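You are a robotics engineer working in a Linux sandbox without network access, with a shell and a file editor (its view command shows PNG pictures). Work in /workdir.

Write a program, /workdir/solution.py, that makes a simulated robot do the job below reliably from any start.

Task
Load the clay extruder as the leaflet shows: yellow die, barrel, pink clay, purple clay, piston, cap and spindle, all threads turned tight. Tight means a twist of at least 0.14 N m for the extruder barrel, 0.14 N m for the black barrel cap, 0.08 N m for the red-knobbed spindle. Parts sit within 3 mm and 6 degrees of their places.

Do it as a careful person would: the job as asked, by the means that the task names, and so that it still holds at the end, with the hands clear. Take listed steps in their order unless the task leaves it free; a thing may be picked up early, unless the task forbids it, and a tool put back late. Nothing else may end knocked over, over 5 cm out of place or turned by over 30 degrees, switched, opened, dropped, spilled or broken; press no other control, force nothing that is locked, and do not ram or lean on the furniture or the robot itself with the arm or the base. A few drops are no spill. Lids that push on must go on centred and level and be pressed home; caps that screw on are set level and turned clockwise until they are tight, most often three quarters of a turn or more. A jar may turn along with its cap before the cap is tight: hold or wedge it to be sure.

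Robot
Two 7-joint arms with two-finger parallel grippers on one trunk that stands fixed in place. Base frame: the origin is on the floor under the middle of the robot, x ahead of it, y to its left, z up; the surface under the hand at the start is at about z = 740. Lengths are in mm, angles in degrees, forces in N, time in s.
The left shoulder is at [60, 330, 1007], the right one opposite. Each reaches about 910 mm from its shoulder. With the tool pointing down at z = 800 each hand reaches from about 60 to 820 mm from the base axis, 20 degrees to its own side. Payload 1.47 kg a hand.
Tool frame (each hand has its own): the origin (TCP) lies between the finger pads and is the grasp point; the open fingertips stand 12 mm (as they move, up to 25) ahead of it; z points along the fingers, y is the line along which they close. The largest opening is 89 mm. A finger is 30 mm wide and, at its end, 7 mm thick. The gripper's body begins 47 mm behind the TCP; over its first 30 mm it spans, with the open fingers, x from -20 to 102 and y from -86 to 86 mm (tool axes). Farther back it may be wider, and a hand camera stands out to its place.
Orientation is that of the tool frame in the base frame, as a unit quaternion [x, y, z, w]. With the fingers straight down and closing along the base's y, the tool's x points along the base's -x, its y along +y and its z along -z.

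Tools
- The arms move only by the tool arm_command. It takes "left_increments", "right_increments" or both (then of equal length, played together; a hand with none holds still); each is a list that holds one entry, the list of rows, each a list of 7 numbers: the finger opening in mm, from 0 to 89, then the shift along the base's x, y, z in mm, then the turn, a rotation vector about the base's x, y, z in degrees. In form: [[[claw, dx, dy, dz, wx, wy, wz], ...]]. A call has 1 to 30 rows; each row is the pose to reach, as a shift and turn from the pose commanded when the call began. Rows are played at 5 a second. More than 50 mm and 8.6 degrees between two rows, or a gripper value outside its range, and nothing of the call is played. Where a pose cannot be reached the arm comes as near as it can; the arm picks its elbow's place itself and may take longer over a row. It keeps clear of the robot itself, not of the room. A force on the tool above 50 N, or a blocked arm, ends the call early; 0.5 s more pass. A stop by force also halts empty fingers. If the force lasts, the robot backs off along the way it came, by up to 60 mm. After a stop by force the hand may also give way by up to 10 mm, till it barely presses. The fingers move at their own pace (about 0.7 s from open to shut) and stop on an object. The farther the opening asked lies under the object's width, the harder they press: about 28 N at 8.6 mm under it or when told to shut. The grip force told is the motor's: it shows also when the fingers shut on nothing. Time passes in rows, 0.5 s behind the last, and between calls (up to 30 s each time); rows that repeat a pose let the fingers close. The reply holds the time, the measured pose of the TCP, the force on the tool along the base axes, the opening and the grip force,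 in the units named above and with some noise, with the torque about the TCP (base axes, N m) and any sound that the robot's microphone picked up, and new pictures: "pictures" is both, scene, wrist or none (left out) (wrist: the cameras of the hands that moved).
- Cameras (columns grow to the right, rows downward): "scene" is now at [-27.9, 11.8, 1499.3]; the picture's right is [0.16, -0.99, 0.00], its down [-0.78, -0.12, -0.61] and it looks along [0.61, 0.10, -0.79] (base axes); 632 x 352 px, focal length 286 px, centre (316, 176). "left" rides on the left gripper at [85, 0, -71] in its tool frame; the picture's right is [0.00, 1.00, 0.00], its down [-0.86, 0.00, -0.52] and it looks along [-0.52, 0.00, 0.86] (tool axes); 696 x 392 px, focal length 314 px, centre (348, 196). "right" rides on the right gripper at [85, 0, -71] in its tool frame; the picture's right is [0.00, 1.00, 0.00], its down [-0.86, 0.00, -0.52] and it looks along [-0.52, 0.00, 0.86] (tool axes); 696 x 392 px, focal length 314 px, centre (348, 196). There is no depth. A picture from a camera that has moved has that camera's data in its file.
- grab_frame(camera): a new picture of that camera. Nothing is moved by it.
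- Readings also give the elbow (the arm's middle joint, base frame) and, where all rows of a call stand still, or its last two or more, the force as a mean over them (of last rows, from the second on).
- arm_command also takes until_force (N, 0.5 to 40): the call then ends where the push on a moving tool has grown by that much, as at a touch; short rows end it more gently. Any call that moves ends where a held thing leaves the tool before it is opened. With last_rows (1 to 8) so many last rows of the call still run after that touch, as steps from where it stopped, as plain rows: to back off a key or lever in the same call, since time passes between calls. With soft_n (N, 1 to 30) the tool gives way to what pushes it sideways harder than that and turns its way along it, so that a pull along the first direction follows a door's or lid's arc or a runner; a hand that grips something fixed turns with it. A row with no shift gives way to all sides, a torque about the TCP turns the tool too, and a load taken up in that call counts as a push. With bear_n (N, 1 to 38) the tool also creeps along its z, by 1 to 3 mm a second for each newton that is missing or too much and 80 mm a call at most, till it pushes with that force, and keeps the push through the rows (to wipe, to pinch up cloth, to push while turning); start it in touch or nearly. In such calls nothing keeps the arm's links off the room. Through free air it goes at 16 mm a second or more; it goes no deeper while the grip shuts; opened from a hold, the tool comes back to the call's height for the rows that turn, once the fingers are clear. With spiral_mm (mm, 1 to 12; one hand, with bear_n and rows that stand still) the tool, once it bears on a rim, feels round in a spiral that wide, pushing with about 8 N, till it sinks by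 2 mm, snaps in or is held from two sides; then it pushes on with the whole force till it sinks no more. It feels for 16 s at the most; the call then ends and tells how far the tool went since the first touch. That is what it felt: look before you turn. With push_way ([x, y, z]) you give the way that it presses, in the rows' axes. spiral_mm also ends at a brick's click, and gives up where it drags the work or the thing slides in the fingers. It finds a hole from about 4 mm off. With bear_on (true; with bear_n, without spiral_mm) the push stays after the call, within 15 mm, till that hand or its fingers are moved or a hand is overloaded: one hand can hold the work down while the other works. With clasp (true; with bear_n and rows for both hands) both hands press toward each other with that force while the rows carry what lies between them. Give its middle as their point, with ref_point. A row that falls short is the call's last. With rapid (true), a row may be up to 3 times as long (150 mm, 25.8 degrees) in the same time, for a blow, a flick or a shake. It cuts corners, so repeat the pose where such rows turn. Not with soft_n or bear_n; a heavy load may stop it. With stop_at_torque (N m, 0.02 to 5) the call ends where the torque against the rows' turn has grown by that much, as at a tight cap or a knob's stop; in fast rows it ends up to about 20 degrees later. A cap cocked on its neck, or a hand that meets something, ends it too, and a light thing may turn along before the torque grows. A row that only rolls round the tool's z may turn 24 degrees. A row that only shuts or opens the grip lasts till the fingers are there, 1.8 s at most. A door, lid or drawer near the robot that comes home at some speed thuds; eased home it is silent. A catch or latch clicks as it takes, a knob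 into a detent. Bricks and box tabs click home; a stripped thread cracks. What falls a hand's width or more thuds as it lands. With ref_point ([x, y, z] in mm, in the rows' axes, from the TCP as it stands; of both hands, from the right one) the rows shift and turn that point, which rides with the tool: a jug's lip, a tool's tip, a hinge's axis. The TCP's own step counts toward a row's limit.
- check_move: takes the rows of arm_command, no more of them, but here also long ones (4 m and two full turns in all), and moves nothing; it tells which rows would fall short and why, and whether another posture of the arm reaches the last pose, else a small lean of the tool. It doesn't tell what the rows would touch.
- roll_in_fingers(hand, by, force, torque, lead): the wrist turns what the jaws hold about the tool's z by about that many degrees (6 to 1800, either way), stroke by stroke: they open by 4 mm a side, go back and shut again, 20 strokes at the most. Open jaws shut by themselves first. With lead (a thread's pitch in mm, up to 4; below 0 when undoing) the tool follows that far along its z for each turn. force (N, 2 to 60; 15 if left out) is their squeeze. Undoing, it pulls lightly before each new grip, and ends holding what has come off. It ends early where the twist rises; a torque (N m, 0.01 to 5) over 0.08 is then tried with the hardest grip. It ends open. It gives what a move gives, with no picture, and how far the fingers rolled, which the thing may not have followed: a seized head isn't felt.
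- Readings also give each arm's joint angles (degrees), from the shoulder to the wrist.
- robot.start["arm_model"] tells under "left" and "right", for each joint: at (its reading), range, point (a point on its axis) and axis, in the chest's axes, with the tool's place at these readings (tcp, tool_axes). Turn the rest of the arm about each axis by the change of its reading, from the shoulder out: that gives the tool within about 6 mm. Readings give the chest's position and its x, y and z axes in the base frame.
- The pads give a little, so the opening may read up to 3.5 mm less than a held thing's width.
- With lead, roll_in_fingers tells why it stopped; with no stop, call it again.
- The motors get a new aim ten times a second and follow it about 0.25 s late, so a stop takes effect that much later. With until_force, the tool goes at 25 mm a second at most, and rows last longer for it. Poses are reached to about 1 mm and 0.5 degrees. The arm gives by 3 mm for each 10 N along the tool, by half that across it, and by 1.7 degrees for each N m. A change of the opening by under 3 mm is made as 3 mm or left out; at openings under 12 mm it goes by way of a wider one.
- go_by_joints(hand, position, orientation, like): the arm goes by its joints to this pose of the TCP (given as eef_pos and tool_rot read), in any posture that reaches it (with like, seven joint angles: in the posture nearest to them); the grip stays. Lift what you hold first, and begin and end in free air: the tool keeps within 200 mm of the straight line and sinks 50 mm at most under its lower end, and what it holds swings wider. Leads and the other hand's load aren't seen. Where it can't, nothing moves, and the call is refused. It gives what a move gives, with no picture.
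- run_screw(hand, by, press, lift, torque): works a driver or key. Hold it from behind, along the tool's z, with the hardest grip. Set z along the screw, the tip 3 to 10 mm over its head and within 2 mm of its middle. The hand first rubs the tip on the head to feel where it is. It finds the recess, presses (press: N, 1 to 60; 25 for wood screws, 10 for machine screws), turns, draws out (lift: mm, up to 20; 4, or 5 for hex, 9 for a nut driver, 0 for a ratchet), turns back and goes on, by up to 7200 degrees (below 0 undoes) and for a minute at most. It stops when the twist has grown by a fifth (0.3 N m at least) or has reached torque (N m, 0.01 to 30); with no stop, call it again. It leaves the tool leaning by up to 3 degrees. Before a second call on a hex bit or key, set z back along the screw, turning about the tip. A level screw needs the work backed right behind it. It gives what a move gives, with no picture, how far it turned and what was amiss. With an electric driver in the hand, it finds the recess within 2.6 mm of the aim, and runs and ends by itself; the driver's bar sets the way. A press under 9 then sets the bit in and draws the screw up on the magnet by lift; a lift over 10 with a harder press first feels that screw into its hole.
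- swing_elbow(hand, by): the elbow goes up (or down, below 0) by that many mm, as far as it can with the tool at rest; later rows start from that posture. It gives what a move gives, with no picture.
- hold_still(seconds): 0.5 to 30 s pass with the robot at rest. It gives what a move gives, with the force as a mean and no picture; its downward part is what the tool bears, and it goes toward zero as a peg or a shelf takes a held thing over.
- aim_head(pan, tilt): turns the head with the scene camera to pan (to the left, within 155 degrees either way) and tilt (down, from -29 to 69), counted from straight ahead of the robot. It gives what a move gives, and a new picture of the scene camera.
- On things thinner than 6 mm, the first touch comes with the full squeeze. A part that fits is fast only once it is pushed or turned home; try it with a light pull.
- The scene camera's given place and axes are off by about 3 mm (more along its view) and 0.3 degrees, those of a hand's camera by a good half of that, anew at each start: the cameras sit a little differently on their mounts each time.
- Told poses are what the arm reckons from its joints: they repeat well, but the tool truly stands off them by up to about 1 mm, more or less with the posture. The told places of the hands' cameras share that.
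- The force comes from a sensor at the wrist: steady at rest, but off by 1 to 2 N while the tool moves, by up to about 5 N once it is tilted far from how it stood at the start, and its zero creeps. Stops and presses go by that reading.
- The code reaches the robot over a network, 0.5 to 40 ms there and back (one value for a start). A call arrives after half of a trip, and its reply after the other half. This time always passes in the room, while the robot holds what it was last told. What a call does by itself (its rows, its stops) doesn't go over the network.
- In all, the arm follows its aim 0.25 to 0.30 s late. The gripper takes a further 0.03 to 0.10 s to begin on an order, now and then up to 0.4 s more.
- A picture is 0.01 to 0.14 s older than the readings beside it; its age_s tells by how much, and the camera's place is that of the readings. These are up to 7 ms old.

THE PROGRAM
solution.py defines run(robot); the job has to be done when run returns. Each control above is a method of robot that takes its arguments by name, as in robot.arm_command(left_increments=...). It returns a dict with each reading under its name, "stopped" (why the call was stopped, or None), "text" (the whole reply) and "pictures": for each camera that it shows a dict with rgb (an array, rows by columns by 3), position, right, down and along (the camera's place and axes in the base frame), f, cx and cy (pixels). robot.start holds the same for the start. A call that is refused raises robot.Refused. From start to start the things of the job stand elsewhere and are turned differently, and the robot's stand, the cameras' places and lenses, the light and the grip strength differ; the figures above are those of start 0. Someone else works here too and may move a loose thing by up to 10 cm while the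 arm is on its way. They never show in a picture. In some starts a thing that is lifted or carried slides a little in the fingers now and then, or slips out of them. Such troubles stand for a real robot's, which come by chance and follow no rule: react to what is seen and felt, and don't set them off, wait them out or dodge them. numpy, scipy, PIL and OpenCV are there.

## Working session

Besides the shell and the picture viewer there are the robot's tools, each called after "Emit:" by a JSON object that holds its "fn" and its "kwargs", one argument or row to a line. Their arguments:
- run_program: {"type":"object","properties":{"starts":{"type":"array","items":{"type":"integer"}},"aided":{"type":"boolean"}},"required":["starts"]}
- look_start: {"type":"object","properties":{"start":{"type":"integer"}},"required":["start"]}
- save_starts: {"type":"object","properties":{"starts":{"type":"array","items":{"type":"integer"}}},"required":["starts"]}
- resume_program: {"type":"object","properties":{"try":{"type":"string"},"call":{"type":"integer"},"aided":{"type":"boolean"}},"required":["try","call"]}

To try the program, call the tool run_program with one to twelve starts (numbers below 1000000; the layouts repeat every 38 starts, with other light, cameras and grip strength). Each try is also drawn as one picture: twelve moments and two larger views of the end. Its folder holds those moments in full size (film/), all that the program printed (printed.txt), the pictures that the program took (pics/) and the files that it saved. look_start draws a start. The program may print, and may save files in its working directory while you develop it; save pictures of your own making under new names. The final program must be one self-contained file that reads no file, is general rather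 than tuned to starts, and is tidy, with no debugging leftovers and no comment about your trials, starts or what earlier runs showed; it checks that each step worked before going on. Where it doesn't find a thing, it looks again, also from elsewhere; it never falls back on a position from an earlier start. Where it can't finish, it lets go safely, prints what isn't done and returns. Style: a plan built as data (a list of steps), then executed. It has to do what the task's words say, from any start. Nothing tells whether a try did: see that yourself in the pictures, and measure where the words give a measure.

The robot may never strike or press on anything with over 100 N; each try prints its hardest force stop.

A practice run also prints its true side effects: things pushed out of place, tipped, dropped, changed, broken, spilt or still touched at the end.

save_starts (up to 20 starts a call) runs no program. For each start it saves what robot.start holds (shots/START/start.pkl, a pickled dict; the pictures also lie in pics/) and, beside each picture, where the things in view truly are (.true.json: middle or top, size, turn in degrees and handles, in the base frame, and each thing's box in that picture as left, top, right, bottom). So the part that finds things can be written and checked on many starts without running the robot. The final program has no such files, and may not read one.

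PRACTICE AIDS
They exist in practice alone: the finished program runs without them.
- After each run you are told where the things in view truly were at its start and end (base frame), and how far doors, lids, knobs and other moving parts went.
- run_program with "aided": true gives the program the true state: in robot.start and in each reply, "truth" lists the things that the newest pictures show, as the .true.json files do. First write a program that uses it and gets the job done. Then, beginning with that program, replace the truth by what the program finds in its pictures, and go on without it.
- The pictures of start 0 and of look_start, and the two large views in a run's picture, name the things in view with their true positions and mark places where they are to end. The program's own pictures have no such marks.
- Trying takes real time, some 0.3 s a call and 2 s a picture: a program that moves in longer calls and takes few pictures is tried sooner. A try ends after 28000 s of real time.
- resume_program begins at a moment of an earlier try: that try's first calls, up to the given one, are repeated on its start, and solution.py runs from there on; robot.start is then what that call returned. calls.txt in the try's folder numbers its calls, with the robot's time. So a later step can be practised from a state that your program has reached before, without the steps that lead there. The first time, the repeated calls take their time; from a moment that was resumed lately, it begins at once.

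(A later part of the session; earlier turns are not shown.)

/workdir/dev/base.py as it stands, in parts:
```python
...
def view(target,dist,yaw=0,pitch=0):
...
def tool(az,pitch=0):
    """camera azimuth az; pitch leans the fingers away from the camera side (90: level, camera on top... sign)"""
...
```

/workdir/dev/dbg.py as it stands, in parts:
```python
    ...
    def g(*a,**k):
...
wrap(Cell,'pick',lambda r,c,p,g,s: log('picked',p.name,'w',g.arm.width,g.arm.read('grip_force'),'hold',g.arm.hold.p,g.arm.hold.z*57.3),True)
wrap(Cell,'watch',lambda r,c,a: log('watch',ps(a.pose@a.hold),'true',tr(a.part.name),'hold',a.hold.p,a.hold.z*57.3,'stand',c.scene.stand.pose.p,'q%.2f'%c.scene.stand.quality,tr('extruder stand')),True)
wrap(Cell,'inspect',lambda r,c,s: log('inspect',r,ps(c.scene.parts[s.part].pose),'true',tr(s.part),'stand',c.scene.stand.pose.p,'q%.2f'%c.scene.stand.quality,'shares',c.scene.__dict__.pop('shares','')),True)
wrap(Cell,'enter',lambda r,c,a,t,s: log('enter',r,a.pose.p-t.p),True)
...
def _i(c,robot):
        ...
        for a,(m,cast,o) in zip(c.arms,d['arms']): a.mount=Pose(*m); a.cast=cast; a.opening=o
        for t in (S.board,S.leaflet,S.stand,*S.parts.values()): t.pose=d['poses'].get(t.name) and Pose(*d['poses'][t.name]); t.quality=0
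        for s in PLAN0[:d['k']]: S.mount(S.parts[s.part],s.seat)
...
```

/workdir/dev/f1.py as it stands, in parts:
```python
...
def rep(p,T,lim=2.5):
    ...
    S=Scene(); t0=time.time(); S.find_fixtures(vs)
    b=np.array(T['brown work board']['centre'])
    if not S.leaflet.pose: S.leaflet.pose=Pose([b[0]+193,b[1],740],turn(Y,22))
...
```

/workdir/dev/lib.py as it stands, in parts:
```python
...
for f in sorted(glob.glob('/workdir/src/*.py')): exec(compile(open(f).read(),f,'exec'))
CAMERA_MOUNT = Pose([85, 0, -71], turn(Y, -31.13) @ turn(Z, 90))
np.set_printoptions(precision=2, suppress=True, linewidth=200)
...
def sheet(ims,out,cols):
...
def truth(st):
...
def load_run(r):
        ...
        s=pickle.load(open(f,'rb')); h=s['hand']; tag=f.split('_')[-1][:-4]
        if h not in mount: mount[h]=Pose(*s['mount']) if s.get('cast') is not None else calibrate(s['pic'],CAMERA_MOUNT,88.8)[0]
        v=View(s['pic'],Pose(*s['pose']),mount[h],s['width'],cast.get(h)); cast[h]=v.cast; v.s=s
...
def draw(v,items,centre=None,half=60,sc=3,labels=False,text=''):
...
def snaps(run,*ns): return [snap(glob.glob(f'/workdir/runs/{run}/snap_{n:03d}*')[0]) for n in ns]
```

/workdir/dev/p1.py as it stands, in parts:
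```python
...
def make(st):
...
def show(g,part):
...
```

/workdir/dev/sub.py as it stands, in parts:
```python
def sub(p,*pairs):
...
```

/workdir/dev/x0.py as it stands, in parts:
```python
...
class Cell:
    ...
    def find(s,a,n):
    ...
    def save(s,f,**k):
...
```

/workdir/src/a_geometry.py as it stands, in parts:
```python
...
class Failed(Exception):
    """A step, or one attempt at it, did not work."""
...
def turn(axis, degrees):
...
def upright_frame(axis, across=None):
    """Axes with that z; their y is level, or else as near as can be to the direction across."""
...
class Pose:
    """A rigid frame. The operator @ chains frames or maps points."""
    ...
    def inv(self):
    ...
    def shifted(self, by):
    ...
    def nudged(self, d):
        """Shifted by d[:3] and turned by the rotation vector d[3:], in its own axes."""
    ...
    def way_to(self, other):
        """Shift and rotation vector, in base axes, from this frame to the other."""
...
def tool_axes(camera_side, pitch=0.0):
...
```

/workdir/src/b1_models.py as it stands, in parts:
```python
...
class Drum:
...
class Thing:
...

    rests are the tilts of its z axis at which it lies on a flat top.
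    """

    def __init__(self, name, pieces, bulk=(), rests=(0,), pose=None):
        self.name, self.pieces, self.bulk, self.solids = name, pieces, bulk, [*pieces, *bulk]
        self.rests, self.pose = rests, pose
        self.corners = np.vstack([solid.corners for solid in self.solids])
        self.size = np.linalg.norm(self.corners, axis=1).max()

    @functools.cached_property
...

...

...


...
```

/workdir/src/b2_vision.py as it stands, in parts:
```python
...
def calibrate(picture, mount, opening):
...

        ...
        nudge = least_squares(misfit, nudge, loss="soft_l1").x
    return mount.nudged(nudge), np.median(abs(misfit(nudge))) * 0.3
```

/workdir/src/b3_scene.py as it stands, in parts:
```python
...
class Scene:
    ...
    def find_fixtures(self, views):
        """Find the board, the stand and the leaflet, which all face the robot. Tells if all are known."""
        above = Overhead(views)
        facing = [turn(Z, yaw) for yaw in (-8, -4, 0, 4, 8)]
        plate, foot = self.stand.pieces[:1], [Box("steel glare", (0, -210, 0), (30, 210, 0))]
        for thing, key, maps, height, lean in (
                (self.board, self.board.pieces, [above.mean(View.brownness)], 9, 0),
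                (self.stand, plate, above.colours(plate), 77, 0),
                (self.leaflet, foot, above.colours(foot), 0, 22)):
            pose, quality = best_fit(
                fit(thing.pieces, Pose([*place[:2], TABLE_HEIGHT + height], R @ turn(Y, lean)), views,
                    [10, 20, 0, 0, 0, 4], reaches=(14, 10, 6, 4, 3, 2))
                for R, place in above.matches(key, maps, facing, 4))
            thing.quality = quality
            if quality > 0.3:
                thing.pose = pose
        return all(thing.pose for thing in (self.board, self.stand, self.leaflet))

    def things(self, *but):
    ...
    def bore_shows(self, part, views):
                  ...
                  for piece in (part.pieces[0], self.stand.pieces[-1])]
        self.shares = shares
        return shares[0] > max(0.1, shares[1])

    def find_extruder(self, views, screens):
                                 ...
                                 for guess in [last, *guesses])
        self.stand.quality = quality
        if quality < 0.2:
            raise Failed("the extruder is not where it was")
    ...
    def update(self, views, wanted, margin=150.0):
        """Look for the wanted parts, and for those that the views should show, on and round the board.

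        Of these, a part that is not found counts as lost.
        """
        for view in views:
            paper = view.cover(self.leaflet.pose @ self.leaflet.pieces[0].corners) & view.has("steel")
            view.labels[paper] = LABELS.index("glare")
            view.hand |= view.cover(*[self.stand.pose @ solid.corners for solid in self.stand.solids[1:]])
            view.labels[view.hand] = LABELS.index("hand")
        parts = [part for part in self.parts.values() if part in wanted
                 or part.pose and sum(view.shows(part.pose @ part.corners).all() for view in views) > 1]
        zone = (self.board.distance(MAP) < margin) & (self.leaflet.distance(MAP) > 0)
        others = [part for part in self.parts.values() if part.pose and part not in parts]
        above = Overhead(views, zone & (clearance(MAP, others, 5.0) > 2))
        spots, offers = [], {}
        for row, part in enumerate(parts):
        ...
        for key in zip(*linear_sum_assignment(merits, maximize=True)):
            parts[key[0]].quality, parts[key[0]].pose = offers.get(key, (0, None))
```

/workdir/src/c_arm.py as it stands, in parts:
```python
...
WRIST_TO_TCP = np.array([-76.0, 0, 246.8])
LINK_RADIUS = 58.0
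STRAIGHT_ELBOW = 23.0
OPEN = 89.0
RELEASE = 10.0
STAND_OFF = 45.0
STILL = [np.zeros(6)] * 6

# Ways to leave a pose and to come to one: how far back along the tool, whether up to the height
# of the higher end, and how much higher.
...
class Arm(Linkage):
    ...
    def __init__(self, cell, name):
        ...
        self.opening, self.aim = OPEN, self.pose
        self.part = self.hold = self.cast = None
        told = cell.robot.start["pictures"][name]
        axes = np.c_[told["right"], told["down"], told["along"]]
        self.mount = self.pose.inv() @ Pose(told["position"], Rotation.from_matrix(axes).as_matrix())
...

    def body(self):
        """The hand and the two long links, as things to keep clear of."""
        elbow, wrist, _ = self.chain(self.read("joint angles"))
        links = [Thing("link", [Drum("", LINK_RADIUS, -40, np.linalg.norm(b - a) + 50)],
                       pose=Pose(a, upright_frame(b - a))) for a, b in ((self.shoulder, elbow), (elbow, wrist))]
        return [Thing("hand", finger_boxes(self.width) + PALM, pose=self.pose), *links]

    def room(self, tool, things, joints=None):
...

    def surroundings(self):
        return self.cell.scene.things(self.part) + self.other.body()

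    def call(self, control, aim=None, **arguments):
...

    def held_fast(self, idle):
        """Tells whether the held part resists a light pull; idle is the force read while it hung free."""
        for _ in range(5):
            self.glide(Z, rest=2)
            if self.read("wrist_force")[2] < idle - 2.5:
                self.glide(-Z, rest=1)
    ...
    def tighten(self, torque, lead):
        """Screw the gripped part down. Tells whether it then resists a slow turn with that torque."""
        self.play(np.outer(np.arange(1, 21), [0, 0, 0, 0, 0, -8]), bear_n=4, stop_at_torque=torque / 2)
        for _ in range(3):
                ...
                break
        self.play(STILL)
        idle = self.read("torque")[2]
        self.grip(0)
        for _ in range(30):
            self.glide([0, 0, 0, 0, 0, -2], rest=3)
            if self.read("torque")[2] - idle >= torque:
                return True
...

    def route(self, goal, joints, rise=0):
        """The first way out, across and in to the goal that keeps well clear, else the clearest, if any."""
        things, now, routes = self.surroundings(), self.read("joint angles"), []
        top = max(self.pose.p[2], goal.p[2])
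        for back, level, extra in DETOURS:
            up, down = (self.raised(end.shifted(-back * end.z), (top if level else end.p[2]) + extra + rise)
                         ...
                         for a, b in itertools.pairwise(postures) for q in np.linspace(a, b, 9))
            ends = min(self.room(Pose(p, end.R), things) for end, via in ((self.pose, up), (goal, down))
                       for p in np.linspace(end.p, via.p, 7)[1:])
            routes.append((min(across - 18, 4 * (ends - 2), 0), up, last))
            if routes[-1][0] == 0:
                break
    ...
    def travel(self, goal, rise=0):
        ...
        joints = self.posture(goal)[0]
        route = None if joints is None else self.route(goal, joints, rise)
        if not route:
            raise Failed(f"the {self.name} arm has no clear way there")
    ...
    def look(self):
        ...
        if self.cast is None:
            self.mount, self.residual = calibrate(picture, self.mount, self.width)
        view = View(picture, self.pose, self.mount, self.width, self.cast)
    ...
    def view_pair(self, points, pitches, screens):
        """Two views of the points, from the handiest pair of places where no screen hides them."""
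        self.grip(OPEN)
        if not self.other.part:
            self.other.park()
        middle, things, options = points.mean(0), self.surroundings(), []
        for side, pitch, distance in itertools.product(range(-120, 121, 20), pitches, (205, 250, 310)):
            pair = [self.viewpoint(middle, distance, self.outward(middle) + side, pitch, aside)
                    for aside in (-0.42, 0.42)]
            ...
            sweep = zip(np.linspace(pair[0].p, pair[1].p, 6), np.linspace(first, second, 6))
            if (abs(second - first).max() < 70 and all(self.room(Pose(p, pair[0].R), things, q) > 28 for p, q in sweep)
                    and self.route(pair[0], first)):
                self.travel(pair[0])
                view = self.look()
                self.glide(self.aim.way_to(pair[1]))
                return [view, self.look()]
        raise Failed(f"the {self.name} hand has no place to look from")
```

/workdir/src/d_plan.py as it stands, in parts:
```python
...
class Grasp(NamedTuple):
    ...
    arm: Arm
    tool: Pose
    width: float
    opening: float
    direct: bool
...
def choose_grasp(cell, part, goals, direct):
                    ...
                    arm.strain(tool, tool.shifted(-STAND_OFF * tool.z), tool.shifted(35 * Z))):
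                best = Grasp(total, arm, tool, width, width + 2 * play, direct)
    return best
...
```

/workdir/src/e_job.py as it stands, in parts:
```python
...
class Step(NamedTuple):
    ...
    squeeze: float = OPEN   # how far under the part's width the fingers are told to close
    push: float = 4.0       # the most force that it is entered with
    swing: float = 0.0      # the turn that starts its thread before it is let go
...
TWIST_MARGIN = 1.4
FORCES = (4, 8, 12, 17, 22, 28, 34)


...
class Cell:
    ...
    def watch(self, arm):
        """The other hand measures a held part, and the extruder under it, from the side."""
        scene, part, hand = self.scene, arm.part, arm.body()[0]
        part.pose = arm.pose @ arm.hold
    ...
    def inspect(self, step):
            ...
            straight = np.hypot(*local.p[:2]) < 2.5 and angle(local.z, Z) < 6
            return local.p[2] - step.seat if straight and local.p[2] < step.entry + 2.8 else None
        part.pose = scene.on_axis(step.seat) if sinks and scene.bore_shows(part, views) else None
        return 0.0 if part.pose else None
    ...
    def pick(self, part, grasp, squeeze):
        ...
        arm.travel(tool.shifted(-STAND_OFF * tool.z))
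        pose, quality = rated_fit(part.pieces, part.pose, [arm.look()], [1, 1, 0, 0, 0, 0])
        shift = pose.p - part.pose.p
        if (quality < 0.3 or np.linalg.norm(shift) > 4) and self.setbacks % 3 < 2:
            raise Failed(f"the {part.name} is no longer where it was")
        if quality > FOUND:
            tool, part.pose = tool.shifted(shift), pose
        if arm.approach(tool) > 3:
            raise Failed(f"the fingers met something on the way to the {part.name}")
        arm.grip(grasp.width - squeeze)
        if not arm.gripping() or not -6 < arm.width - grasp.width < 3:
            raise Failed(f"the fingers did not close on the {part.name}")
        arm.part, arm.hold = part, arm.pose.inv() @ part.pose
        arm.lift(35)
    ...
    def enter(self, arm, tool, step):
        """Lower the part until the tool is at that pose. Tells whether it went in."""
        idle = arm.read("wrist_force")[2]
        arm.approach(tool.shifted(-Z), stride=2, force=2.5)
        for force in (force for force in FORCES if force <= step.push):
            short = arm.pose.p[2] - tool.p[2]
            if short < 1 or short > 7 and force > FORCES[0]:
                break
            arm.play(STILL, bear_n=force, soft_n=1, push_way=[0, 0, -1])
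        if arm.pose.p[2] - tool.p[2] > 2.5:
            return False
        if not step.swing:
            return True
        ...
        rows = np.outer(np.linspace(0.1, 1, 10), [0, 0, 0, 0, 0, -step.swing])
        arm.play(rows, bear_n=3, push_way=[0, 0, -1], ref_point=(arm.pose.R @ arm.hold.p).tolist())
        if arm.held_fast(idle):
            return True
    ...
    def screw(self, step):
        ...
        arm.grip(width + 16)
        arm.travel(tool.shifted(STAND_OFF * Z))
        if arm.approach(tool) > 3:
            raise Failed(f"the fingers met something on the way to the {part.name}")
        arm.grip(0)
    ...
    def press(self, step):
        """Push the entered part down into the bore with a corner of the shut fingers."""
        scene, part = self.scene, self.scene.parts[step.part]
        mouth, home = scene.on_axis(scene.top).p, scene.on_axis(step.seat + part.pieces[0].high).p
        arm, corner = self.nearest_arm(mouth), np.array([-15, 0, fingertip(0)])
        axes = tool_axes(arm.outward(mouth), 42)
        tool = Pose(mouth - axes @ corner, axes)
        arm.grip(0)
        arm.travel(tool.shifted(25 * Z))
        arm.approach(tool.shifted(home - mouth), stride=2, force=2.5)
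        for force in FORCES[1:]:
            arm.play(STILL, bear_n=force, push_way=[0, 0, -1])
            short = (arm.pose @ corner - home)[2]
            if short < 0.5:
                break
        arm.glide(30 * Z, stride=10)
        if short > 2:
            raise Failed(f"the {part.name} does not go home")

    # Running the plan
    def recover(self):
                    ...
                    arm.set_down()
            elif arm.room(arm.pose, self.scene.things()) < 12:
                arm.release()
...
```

View /workdir/v/a.png

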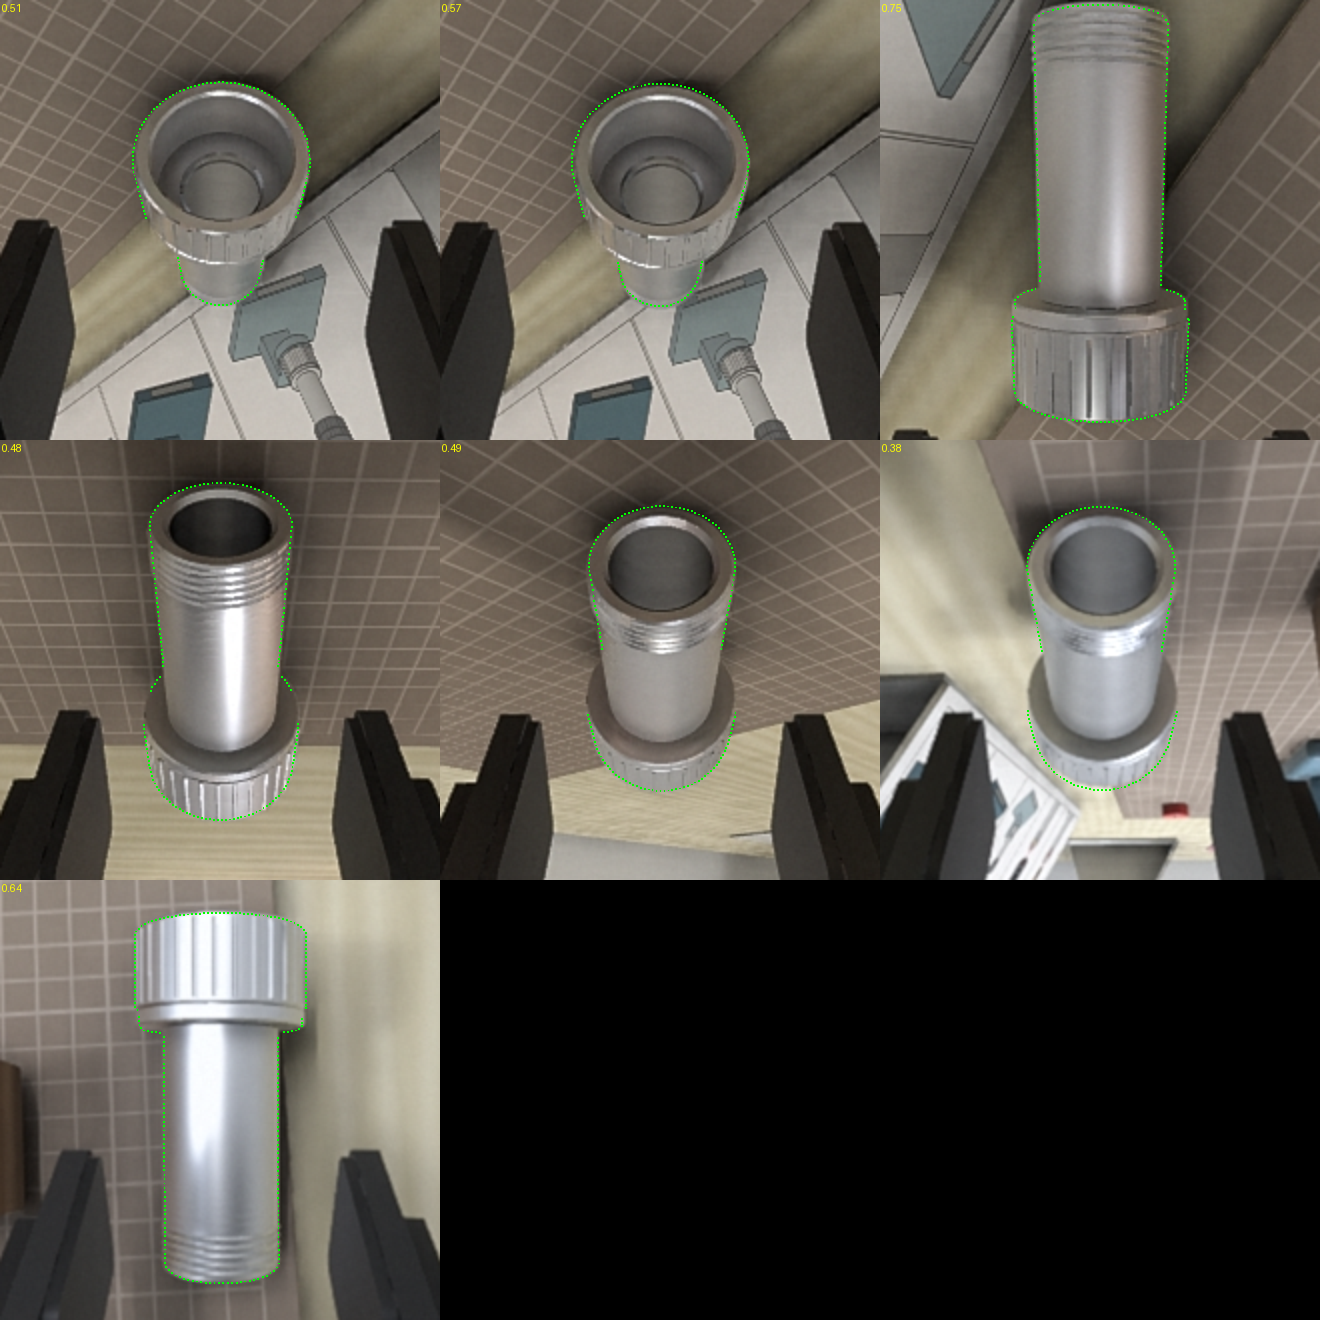

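```bash
cd /workdir && sed -n 183,196p runs/032_start81/calls.txt | cut -c1-400; ls runs/032_start81/film | head -20; ls runs/032_start81 | grep -v snap
```

```text
183 435.4 s arm_command
184 437.0 s arm_command
185 438.4 s go_by_joints
186 440.3 s arm_command
187 441.9 s arm_command
188 443.3 s go_by_joints
189 444.9 s go_by_joints
190 446.4 s go_by_joints
191 450.7 s arm_command
192 452.2 s arm_command
193 453.6 s arm_command
194 455.4 s arm_command
195 456.8 s arm_command
196 458.2 s arm_command
00_0s.png
01_26s.png
02_53s.png
03_90s.png
04_120s.png
05_142s.png
06_181s.png
07_216s.png
08_272s.png
09_393s.png
10_460s.png
11_555s.png
calls.txt
film
film.png
log.txt
pics
printed.txt
solution.py
state_0.pkl
state_1.pkl
state_2.pkl
```

```bash
cd /workdir && python -c "
from PIL import Image
a=Image.open('runs/032_start81/film/10_460s.png'); b=Image.open('runs/032_start81/film/11_555s.png'); print(a.size)
M=Image.new('RGB',(a.width+b.width,a.height)); M.paste(a,(0,0)); M.paste(b,(a.width,0)); M.save('v/a.png')"
```

```text
(640, 400)
```

View /workdir/v/a.png

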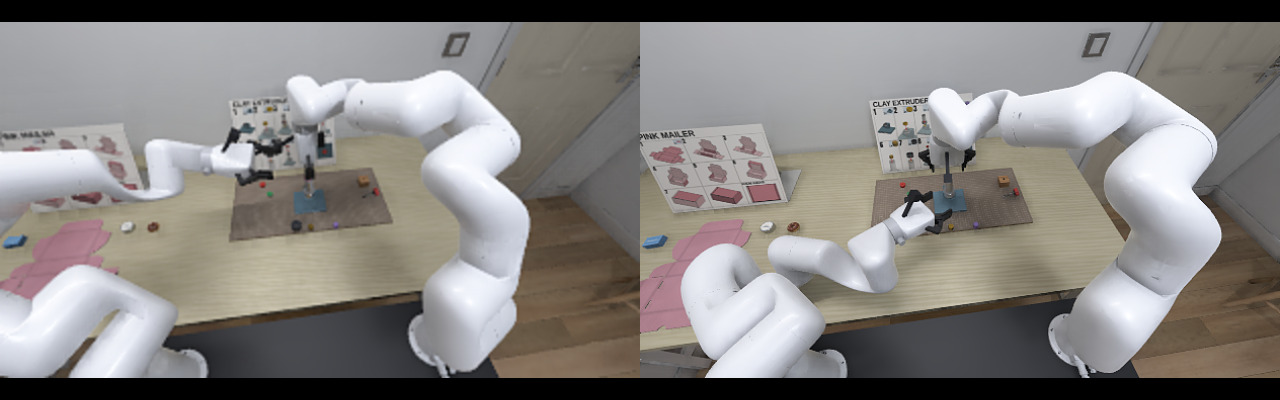

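```bash
cd /workdir && cp -r src old/src_032 && cat > v/a.py <<'E'
exec(open('/workdir/dev/p1.py').read().split("if __name__")[0])
c=make(0); S=c.scene
v=snaps('032_start76',13)[0]
for n,p in v.S.parts.items(): S.parts[n].pose=p.pose
S.mount(S.parts['yellow die'],2)
part=S.parts['barrel']
t0=time.time(); g=choose_grasp(c,part,resting_goals(S,part),False); print(show(g,part),time.time()-t0)
hold=g.tool.inv()@part.pose; print(hold.p,hold.R)
for w in (43,41.2):
  for goal in resting_goals(S,part):
    at=attitudes(g.arm,hold,goal)
    print(w,goal.pose.p,goal.pose.z,goal.cost,len(at),placing(g.arm,hold,w,goal,S.things(part))[0])
E
python v/a.py
```

```text
l c73 lean15 pit120 w43 o16 h[-31.  34.] 14.195491313934326
[-31.21   0.    34.1 ] [[ 0.18 -0.47 -0.87]
 [ 0.93  0.37 -0.  ]
 [ 0.32 -0.81  0.5 ]]
43 [525.   300.   767.87] [ 0.99  0.   -0.1 ] 0.0 18 inf
43 [525.   300.   770.87] [ 0.99  0.   -0.1 ] 36.0 18 inf
43 [525.   300.   773.87] [ 0.99  0.   -0.1 ] 72.0 18 inf
43 [525.   300.   767.87] [-0.99  0.   -0.1 ] 0.0 0 inf
43 [525.   300.   770.87] [-0.99  0.   -0.1 ] 36.0 0 inf
43 [525.   300.   773.87] [-0.99  0.   -0.1 ] 72.0 0 inf
43 [525. 300. 791.] [0. 0. 1.] 400.0 0 inf
43 [525. 300. 794.] [0. 0. 1.] 436.0 0 inf
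43 [525. 300. 797.] [0. 0. 1.] 472.0 0 inf
43 [565.   -40.   767.87] [ 0.99  0.   -0.1 ] 51.48488131094885 13 inf
43 [565.   -40.   770.87] [ 0.99  0.   -0.1 ] 87.48488131094885 13 inf
43 [565.   -40.   773.87] [ 0.99  0.   -0.1 ] 123.48488131094885 13 inf
43 [565.   -40.   767.87] [-0.99  0.   -0.1 ] 51.48488131094885 0 inf
43 [565.   -40.   770.87] [-0.99  0.   -0.1 ] 87.48488131094885 0 inf
43 [565.   -40.   773.87] [-0.99  0.   -0.1 ] 123.48488131094885 0 inf
43 [565. -40. 791.] [0. 0. 1.] 451.4848813109488 0 inf
43 [565. -40. 794.] [0. 0. 1.] 487.4848813109488 0 inf
43 [565. -40. 797.] [0. 0. 1.] 523.4848813109488 0 inf
41.2 [525.   300.   767.87] [ 0.99  0.   -0.1 ] 0.0 18 inf
41.2 [525.   300.   770.87] [ 0.99  0.   -0.1 ] 36.0 18 inf
41.2 [525.   300.   773.87] [ 0.99  0.   -0.1 ] 72.0 18 inf
41.2 [525.   300.   767.87] [-0.99  0.   -0.1 ] 0.0 0 inf
41.2 [525.   300.   770.87] [-0.99  0.   -0.1 ] 36.0 0 inf
41.2 [525.   300.   773.87] [-0.99  0.   -0.1 ] 72.0 0 inf
41.2 [525. 300. 791.] [0. 0. 1.] 400.0 0 inf
41.2 [525. 300. 794.] [0. 0. 1.] 436.0 0 inf
41.2 [525. 300. 797.] [0. 0. 1.] 472.0 0 inf
41.2 [565.   -40.   767.87] [ 0.99  0.   -0.1 ] 51.48488131094885 13 inf
41.2 [565.   -40.   770.87] [ 0.99  0.   -0.1 ] 87.48488131094885 13 inf
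41.2 [565.   -40.   773.87] [ 0.99  0.   -0.1 ] 123.48488131094885 13 inf
41.2 [565.   -40.   767.87] [-0.99  0.   -0.1 ] 51.48488131094885 0 inf
41.2 [565.   -40.   770.87] [-0.99  0.   -0.1 ] 87.48488131094885 0 inf
41.2 [565.   -40.   773.87] [-0.99  0.   -0.1 ] 123.48488131094885 0 inf
41.2 [565. -40. 791.] [0. 0. 1.] 451.4848813109488 0 inf
41.2 [565. -40. 794.] [0. 0. 1.] 487.4848813109488 0 inf
41.2 [565. -40. 797.] [0. 0. 1.] 523.4848813109488 0 inf
```

```bash
cd /workdir && cat > v/ed.py <<'E'
exec(open('/workdir/dev/sub.py').read())
sub('b1_models.py',
('''    rests are the tilts of its z axis at which it lies on a flat top.
    """

    def __init__(self, name, pieces, bulk=(), rests=(0,), pose=None):
        self.name, self.pieces, self.bulk, self.solids = name, pieces, bulk, [*pieces, *bulk]
        self.rests, self.pose = rests, pose
''','''    rests are the tilts of its z axis at which it lies on a flat top; berth is a margin all round it.
    """

    def __init__(self, name, pieces, bulk=(), rests=(0,), pose=None, berth=0.0):
        self.name, self.pieces, self.bulk, self.solids = name, pieces, bulk, [*pieces, *bulk]
        self.rests, self.pose, self.berth = rests, pose, berth
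'''),
("self.size = np.linalg.norm(self.corners, axis=1).max()","self.size = np.linalg.norm(self.corners, axis=1).max() + berth"),
("for solid in self.solids])\n\n    def resting","for solid in self.solids]) - self.berth\n\n    def resting"))

sub('b3_scene.py',
('''        above = Overhead(views)
        facing = [turn(Z, yaw) for yaw in (-8, -4, 0, 4, 8)]
        plate, foot = self.stand.pieces[:1], [Box("steel glare", (0, -210, 0), (30, 210, 0))]
        for thing, key, maps, height, lean in (
                (self.board, self.board.pieces, [above.mean(View.brownness)], 9, 0),
                (self.stand, plate, above.colours(plate), 77, 0),
                (self.leaflet, foot, above.colours(foot), 0, 22)):
            pose, quality = best_fit(
                fit(thing.pieces, Pose([*place[:2], TABLE_HEIGHT + height], R @ turn(Y, lean)), views,
                    [10, 20, 0, 0, 0, 4], reaches=(14, 10, 6, 4, 3, 2))
                for R, place in above.matches(key, maps, facing, 4))
            thing.quality = quality
            if quality > 0.3:
                thing.pose = pose
        return all(thing.pose for thing in (self.board, self.stand, self.leaflet))
''','''        def find(thing, key, maps, height, lean=0):
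            facing = [turn(Z, yaw) for yaw in (-8, -4, 0, 4, 8)]
            pose, quality = best_fit(
                fit(thing.pieces, Pose([*place[:2], height], R @ turn(Y, lean)), views,
                    [10, 20, 0, 0, 0, 4], reaches=(14, 10, 6, 4, 3, 2))
                for R, place in above.matches(key, maps, facing, 4))
            if quality > 0.3:
                thing.pose = pose
            return thing.pose

        above = Overhead(views)
        plate, foot = self.stand.pieces[:1], [Box("steel glare", (0, -210, 0), (30, 210, 0))]
        return (find(self.board, self.board.pieces, [above.mean(View.brownness)], TABLE_HEIGHT + 9)
                and find(self.leaflet, foot, above.colours(foot), TABLE_HEIGHT, lean=22)
                and find(self.stand, plate, Overhead(views, self.zone(15)).colours(plate), BOSS_HEIGHT))

    def zone(self, margin):
        """The part of the map that is within a margin of the board."""
        return (self.board.distance(MAP) < margin) & (self.leaflet.distance(MAP) > 0)
'''),
('''        self.shares = shares
''',''),
('''        above = Overhead(views)
        turns =''','''        above = Overhead(views, self.zone(15))
        turns ='''),
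('''        self.stand.quality = quality
''',''),
('''        """Look for the wanted parts, and for those that the views should show, on and round the board.

        Of these, a part that is not found counts as lost.
        """
''','''        """Look for the wanted parts, and for those that the views should show, on and round the board.

        Of these, a part that is not found counts as lost. Parts of a like colour compete for each spot.
        """
'''),
('''            view.hand |= view.cover(*[self.stand.pose @ solid.corners for solid in self.stand.solids[1:]])
''','''            view.hand |= view.cover(*[thing.pose @ solid.corners
                                      for thing in (self.board, self.stand) for solid in thing.solids[1:]])
'''),
('''        parts = [part for part in self.parts.values() if part in wanted
                 or part.pose and sum(view.shows(part.pose @ part.corners).all() for view in views) > 1]
        zone = (self.board.distance(MAP) < margin) & (self.leaflet.distance(MAP) > 0)
        others = [part for part in self.parts.values() if part.pose and part not in parts]
        above = Overhead(views, zone & (clearance(MAP, others, 5.0) > 2))
''','''        due = [part for part in self.parts.values() if part in wanted
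               or part.pose and sum(view.shows(part.pose @ part.corners).all() for view in views) > 1]
        colours = {part.pieces[0].colours[0] for part in due}
        parts = [part for part in self.parts.values() if part.pieces[0].colours[0] in colours]
        others = [part for part in self.parts.values() if part.pose and part not in parts]
        above = Overhead(views, self.zone(margin) & (clearance(MAP, others, 5.0) > 2))
'''),
('''            parts[key[0]].quality, parts[key[0]].pose = offers.get(key, (0, None))
''','''            if key in offers or parts[key[0]] in due:
                parts[key[0]].pose = offers.get(key, (0, None))[1]
'''))

sub('c_arm.py',
("LINK_RADIUS = 58.0\n","LINK_RADIUS = 58.0\nBERTH = 20.0\n"),
("STILL = [np.zeros(6)] * 6\n","STILL = [np.zeros(6)] * 6\nFORCES = (4, 8, 12, 17, 22, 28, 34)\n"),
("        self.part = self.hold = self.cast = None\n","        self.part = self.hold = self.cast = None\n        self.idle_force = self.idle_twist = 0.0\n"),
('''    def body(self):
        """The hand and the two long links, as things to keep clear of."""
        elbow, wrist, _ = self.chain(self.read("joint angles"))
        links = [Thing("link", [Drum("", LINK_RADIUS, -40, np.linalg.norm(b - a) + 50)],
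                       pose=Pose(a, upright_frame(b - a))) for a, b in ((self.shoulder, elbow), (elbow, wrist))]
        return [Thing("hand", finger_boxes(self.width) + PALM, pose=self.pose), *links]
''','''    def hand(self, berth=0.0):
        return Thing("hand", finger_boxes(self.width) + PALM, pose=self.pose, berth=berth)

    def links(self, berth):
        elbow, wrist, _ = self.chain(self.read("joint angles"))
        return [Thing("link", [Drum("", LINK_RADIUS, -40, np.linalg.norm(b - a) + 50)],
                      pose=Pose(a, upright_frame(b - a)), berth=berth)
                for a, b in ((self.shoulder, elbow), (elbow, wrist))]
'''),
('''    def surroundings(self):
        return self.cell.scene.things(self.part) + self.other.body()
''','''    def surroundings(self, berth=BERTH):
        return [*self.cell.scene.things(self.part), self.other.hand(berth), *self.other.links(berth)]
'''),
('''    def held_fast(self, idle):
        """Tells whether the held part resists a light pull; idle is the force read while it hung free."""
''','''    def tare(self):
        """Note what the wrist's sensor reads while the tool hangs free."""
        self.play(STILL[:3])
        self.idle_force, self.idle_twist = self.read("wrist_force")[2], self.read("torque")[2]

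    def bear(self, force, steps=STILL, **options):
        self.play(steps, bear_n=float(np.clip(force + self.idle_force, 1, 38)), push_way=[0, 0, -1], **options)

    def push(self, pose, most, **options):
        """Come down to a touch and press ever harder toward the pose. Returns how far short it ends."""
        self.tare()
        self.approach(pose.shifted(-Z), stride=2, force=2.5)
        forces = [force for force in FORCES if force <= most]
        while forces and self.pose.p[2] - pose.p[2] > 0.8:
            self.bear(forces.pop(0), **options)
        short = self.pose.p[2] - pose.p[2]
        if self.read("wrist_force")[2] - self.idle_force > 6:
            self.bear(2)
        return short

    def held_fast(self):
        """Tells whether the held part resists a light pull."""
'''),
("< idle - 2.5:","< self.idle_force - 2.5:"),
("        self.play(np.outer(np.arange(1, 21), [0, 0, 0, 0, 0, -8]), bear_n=4, stop_at_torque=torque / 2)",
 "        self.bear(4, np.outer(np.arange(1, 21), [0, 0, 0, 0, 0, -8]), stop_at_torque=torque / 2)"),
('''        self.play(STILL)
        idle = self.read("torque")[2]
''','''        self.tare()
'''),
('''self.read("torque")[2] - idle >= torque''','''self.read("torque")[2] - self.idle_twist >= torque'''),
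('''    def route(self, goal, joints, rise=0):''','''    def route(self, goal, joints, rise=0, berth=BERTH):'''),
('''        things, now, routes = self.surroundings(), self.read("joint angles"), []
''','''        things, now, routes = self.surroundings(berth), self.read("joint angles"), []
'''),
('''            ends = min(self.room(Pose(p, end.R), things) for end, via in ((self.pose, up), (goal, down))
                       for p in np.linspace(end.p, via.p, 7)[1:])
            routes.append((min(across - 18, 4 * (ends - 2), 0), up, last))
''','''            out, into = (min(self.room(Pose(p, end.R), things) for p in np.linspace(end.p, via.p, 9)[1:])
                         for end, via in ((self.pose, up), (goal, down)))
            routes.append((min(across - 18, 4 * (out - min(present, 2)), 4 * (into - 2), 0), up, last))
'''),
('''        top = max(self.pose.p[2], goal.p[2])
''','''        top, present = max(self.pose.p[2], goal.p[2]), self.room(self.pose, things)
'''),
('''        route = None if joints is None else self.route(goal, joints, rise)
''','''        route = joints is not None and (self.route(goal, joints, rise) or self.route(goal, joints, rise, BERTH / 4))
'''),
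('''            self.mount, self.residual = calibrate(picture, self.mount, self.width)''','''            self.mount = calibrate(picture, self.mount, self.width)'''),
('''        """Two views of the points, from the handiest pair of places where no screen hides them."""
        self.grip(OPEN)
        if not self.other.part:
            self.other.park()
''','''        """Two views of the points, from the handiest pair of places where no screen hides them.

        Beside a hand that holds something, the arm comes from home and keeps to that way.
        """
        (self if self.other.part else self.other).park()
        self.grip(OPEN)
'''),
('''                view = self.look()
                self.glide(self.aim.way_to(pair[1]))
                return [view, self.look()]
''','''                views = [self.look()]
                self.glide(self.aim.way_to(pair[1]))
                views.append(self.look())
                if self.other.part:
                    self.move(pair[0])
                return views
'''),
("things, q) > 28 for","things, q) > 22 for"))
sub('b2_vision.py',("    return mount.nudged(nudge), np.median(abs(misfit(nudge))) * 0.3\n","    return mount.nudged(nudge)\n"))

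sub('d_plan.py',
("    tool: Pose\n    width: float","    tool: Pose\n    hold: Pose\n    width: float"),
("Grasp(total, arm, tool, width,","Grasp(total, arm, tool, hold, width,"))

sub('e_job.py',
("FORCES = (4, 8, 12, 17, 22, 28, 34)\n",""),
("arm.part, arm.body()[0]","arm.part, arm.hand()"),
('''            return local.p[2] - step.seat if straight and local.p[2] < step.entry + 2.8 else None
''','''            return local.p[2] - step.seat if straight and step.seat - 2.5 < local.p[2] < step.entry + 2.8 else None
'''),
('''        pose, quality = rated_fit(part.pieces, part.pose, [arm.look()], [1, 1, 0, 0, 0, 0])
        shift = pose.p - part.pose.p
        if (quality < 0.3 or np.linalg.norm(shift) > 4) and self.setbacks % 3 < 2:
            raise Failed(f"the {part.name} is no longer where it was")
        if quality > FOUND:
            tool, part.pose = tool.shifted(shift), pose
''','''        quality = rated_fit(part.pieces, part.pose, [arm.look()], [0.5, 0.5, 0, 0, 0, 0], reaches=(4, 3, 2))[1]
        if quality < 0.2 and self.setbacks % 3 < 2:
            raise Failed(f"the {part.name} is no longer where it was")
'''),
("not -6 < arm.width - grasp.width < 3","not -3.5 < arm.width - grasp.width < 2.2"),
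("arm.part, arm.hold = part, arm.pose.inv() @ part.pose","arm.part, arm.hold = part, arm.pose.inv() @ tool @ grasp.hold"),
('''        idle = arm.read("wrist_force")[2]
        arm.approach(tool.shifted(-Z), stride=2, force=2.5)
        for force in (force for force in FORCES if force <= step.push):
            short = arm.pose.p[2] - tool.p[2]
            if short < 1 or short > 7 and force > FORCES[0]:
                break
            arm.play(STILL, bear_n=force, soft_n=1, push_way=[0, 0, -1])
        if arm.pose.p[2] - tool.p[2] > 2.5:
            return False
''','''        short = arm.push(tool, FORCES[0], soft_n=1)
        if 1 < short < 7 and step.push:
            short = arm.push(tool, step.push, soft_n=1)
        if short > 2.5:
            return False
'''),
("        arm.play(rows, bear_n=3, push_way=[0, 0, -1], ref_point=(arm.pose.R @ arm.hold.p).tolist())\n        if arm.held_fast(idle):",
 "        arm.bear(3, rows, ref_point=(arm.pose.R @ arm.hold.p).tolist())\n        if arm.held_fast():"),
("    push: float = 4.0       # the most force that it is entered with","    push: float = 0.0       # the most force to enter it with, if it is a push fit"),
('''        arm.travel(tool.shifted(STAND_OFF * Z))
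        if arm.approach(tool) > 3:''','''        arm.travel(tool.shifted(STAND_OFF * Z))
        arm.tare()
        if arm.approach(tool) > 3:'''),
('''        """Push the entered part down into the bore with a corner of the shut fingers."""
        scene, part = self.scene, self.scene.parts[step.part]
        mouth, home = scene.on_axis(scene.top).p, scene.on_axis(step.seat + part.pieces[0].high).p
        arm, corner = self.nearest_arm(mouth), np.array([-15, 0, fingertip(0)])
        axes = tool_axes(arm.outward(mouth), 42)
        tool = Pose(mouth - axes @ corner, axes)
        arm.grip(0)
        arm.travel(tool.shifted(25 * Z))
        arm.approach(tool.shifted(home - mouth), stride=2, force=2.5)
        for force in FORCES[1:]:
            arm.play(STILL, bear_n=force, push_way=[0, 0, -1])
            short = (arm.pose @ corner - home)[2]
            if short < 0.5:
                break
        arm.glide(30 * Z, stride=10)
        if short > 2:
            raise Failed(f"the {part.name} does not go home")
''','''        """Push the entered part flush with the tips of the shut fingers, then home with their corner."""
        scene, part = self.scene, self.scene.parts[step.part]
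        mouth, home = scene.on_axis(scene.top).p, scene.on_axis(step.seat + part.pieces[0].high).p
        arm = self.nearest_arm(mouth)
        arm.grip(0)
        for goal, pitch, edge in ((mouth, 0, 0), (home, 42, -15)):
            axes = tool_axes(arm.outward(mouth), pitch)
            tool = Pose(goal - axes @ [edge, 0, fingertip(0)], axes)
            arm.travel(tool.shifted(25 * Z))
            arm.tare()
            short = arm.push(tool, step.push)
            arm.glide(30 * Z, stride=10)
            if short > 2:
                raise Failed(f"the {part.name} does not go home")
'''),
("            elif arm.room(arm.pose, self.scene.things()) < 12:","            elif arm.room(arm.pose, arm.surroundings()) < 12:"))
sub('c_arm.py',("        self.tare()\n        self.approach(pose.shifted(-Z), stride=2, force=2.5)\n","        self.approach(pose.shifted(-Z), stride=2, force=2.5)\n"))
sub('e_job.py',("        short = arm.push(tool, FORCES[0], soft_n=1)\n","        arm.tare()\n        short = arm.push(tool, FORCES[0], soft_n=1)\n"))
E
python v/ed.py && sed -i "s/calibrate(s\['pic'\],CAMERA_MOUNT,88.8)\[0\]/calibrate(s['pic'],CAMERA_MOUNT,88.8)/" dev/lib.py && cat > dev/qual.py <<'E'
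# dev only: note the best quality of each part in update()
_cand=Scene.candidates
def _cd(s,part,above):
    r=_cand(s,part,above); part.fits=r; return r
Scene.candidates=_cd
def _q(p):
    f=[q for pose,q in getattr(p,'fits',[]) if pose is p.pose]
    return f[0] if f else 0
Thing.quality=property(_q)
E
sed -i "s#^CAMERA_MOUNT#exec(open('/workdir/dev/qual.py').read())\nCAMERA_MOUNT#" dev/lib.py
sed -i "s/; t.quality=0//; s/,'shares',c.scene.__dict__.pop('shares','')//; s/,'q%.2f'%c.scene.stand.quality//g" dev/dbg.py
cat > v/a.py <<'E'
exec(open('/workdir/dev/f1.py').read().split("if __name__")[0])
import sys
for r in sys.argv[1:]:
    V=load_run(r); vs=V['survey'][:4]; T=truth(r.split('start')[1])
    for v in vs:
        for t in v.s['truth'] or []: T[t['name']]=t
    S=Scene(); t0=time.time(); ok=S.find_fixtures(vs)
    b=np.array(T['brown work board']['centre'])
    if not ok: print(r,'FIXTURES',S.board.pose,S.leaflet.pose,S.stand.pose); continue
    print(r[5:],(S.board.pose.p-b)[:2].round(),(S.stand.pose.p-b+[20,0,0])[:2].round(),end='|')
    S.update(vs,list(S.parts.values()))
    print(''.join(rep(p,T,3.5) for p in S.parts.values()),'%.0fs'%(time.time()-t0),flush=True)
E
cp v/a.py dev/f3.py; (python dev/f3.py runs/032_* runs/027_start3[89] > v/o1.txt 2>&1 &) ; python dev/f3.py runs/027_start4* ; sleep 10; cat v/o1.txt
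```

```text
027_start40 [-2.  1.] [0. 1.]| yel 0.59 bar 0.48 pin 0.95 pur 0.75 pis 0.71 cap 1.02 spi 0.54 gre 0.67 red 0.71 7s
027_start41 [-0.  0.] [-0.  1.]| yel 0.88 bar 0.82 pin 0.93 pur 0.90 pis 0.86 cap 0.97 spi 0.80 gre 0.86 red 0.88 6s
027_start42 [-0. -0.] [-0. -0.]| yel 0.86 bar 0.84 pin 0.89 pur 0.86 pis 0.91 cap 0.86 spi 0.81 gre 0.89 red 0.91 5s
027_start43 [-1.  0.] [0. 0.]| yel 0.77 bar LOST pin 0.84 pur 0.82 pis 0.81 cap 0.93 spi 0.78 gre 0.83 red 0.82 5s
027_start44 [ 0. -1.] [ 0. -0.]| yel 0.92 bar 0.67 pin 0.91 pur 0.90 pis 0.83 cap 0.93 spi 0.65 gre 0.89 red 0.94 7s
027_start45 [-1.  1.] [-1.  0.]| yel 0.62 bar LOST pin 0.84 pur 0.84 pis 0.91 cap 0.93 spi 0.78 gre 0.74 red 0.74 5s
027_start46 [-0.  1.] [0. 0.]| yel 0.77(!e3.7 t6) bar 0.62 pin 0.89 pur 0.82 pis 0.81 cap 0.79 spi 0.74 gre 0.75 red 0.67 6s
027_start47 [-0.  0.] [ 0. -0.]| yel 0.75 bar 0.68 pin 0.93 pur 0.97 pis 0.87 cap 0.89 spi 0.75 gre 0.87 red 0.84 7s
027_start48 [ 0. -0.] [-0. -0.]| yel 0.87 bar 0.79 pin 0.84 pur 0.90 pis 0.81 cap 0.86 spi 0.81 gre 0.88 red 0.88 6s
027_start49 [ 1. -0.] [0. 1.]| yel 0.73 bar 0.68(!e4.7 t3) pin 0.82 pur 0.77 pis 0.81 cap 0.84 spi 0.80 gre 0.80 red 0.79 6s
032_start102 [-1. -1.] [ 0. -1.]| yel 0.79 bar 0.65 pin 0.92 pur 0.84 pis 0.81 cap 0.81 spi 0.69(!e3.5 t4) gre 0.98 red 0.96 5s
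032_start76 [-1.  0.] [-1.  0.]| yel 0.78 bar 0.77 pin 0.77 pur 0.79 pis 0.81 cap 0.82 spi 0.70 gre 0.80 red 0.78 6s
032_start80 [ 1. -3.] [ 1. -2.]| yel 0.80 bar 0.79 pin 0.72 pur 0.65(!e3.7 t0) pis 0.81 cap 0.82 spi LOST gre 0.81 red 0.77 6s
032_start81 [ 0. -0.] [1. 1.]| yel 0.71(!e3.6 t1) bar 0.50 pin 0.76 pur 0.72 pis 0.72 cap 0.73 spi 0.77 gre 0.66 red 0.74 6s
032_start83 [1. 1.] [1. 1.]| yel 0.71 bar 0.69 pin 0.91 pur 0.94 pis 0.93 cap 0.88 spi 0.77 gre 0.85 red 0.85 6s
```

```bash
cd /workdir && sleep 20; tail -5 v/o1.txt; cat > v/a.py <<'E'
exec(open('/workdir/dev/lib.py').read())
ims=[]
for r,name in (('027_start43','extruder barrel'),('027_start45','extruder barrel'),('032_start80','red-knobbed spindle')):
    V=load_run('/workdir/runs/'+r); vs=V['survey'][:4]; T=truth(r.split('start')[1]); c=np.array(T[name]['centre'])
    for v in vs:
        if v.shows(c):
            ims+= [draw(v,[],c,half=55,sc=2,text=r),draw(v,[],c,half=55,sc=2,labels=True)]
sheet(ims,'/workdir/v/a.png',6)
E
python v/a.py
```

```text
032_start80 [ 1. -3.] [ 1. -2.]| yel 0.80 bar 0.79 pin 0.72 pur 0.65(!e3.7 t0) pis 0.81 cap 0.82 spi LOST gre 0.81 red 0.77 6s
032_start81 [ 0. -0.] [1. 1.]| yel 0.71(!e3.6 t1) bar 0.50 pin 0.76 pur 0.72 pis 0.72 cap 0.73 spi 0.77 gre 0.66 red 0.74 6s
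032_start83 [1. 1.] [1. 1.]| yel 0.71 bar 0.69 pin 0.91 pur 0.94 pis 0.93 cap 0.88 spi 0.77 gre 0.85 red 0.85 6s
032_start86 [-1. -1.] [-1. -1.]| yel 0.84 bar 0.53 pin 0.57 pur 0.76 pis 0.74 cap 0.75 spi 0.70 gre 0.76 red 0.90 5s
032_start94 [0. 0.] [-0.  0.]| yel 0.89 bar 0.71 pin 0.96 pur 0.94 pis 0.87 cap 0.97 spi 0.73 gre 0.81 red 0.83 7s
```

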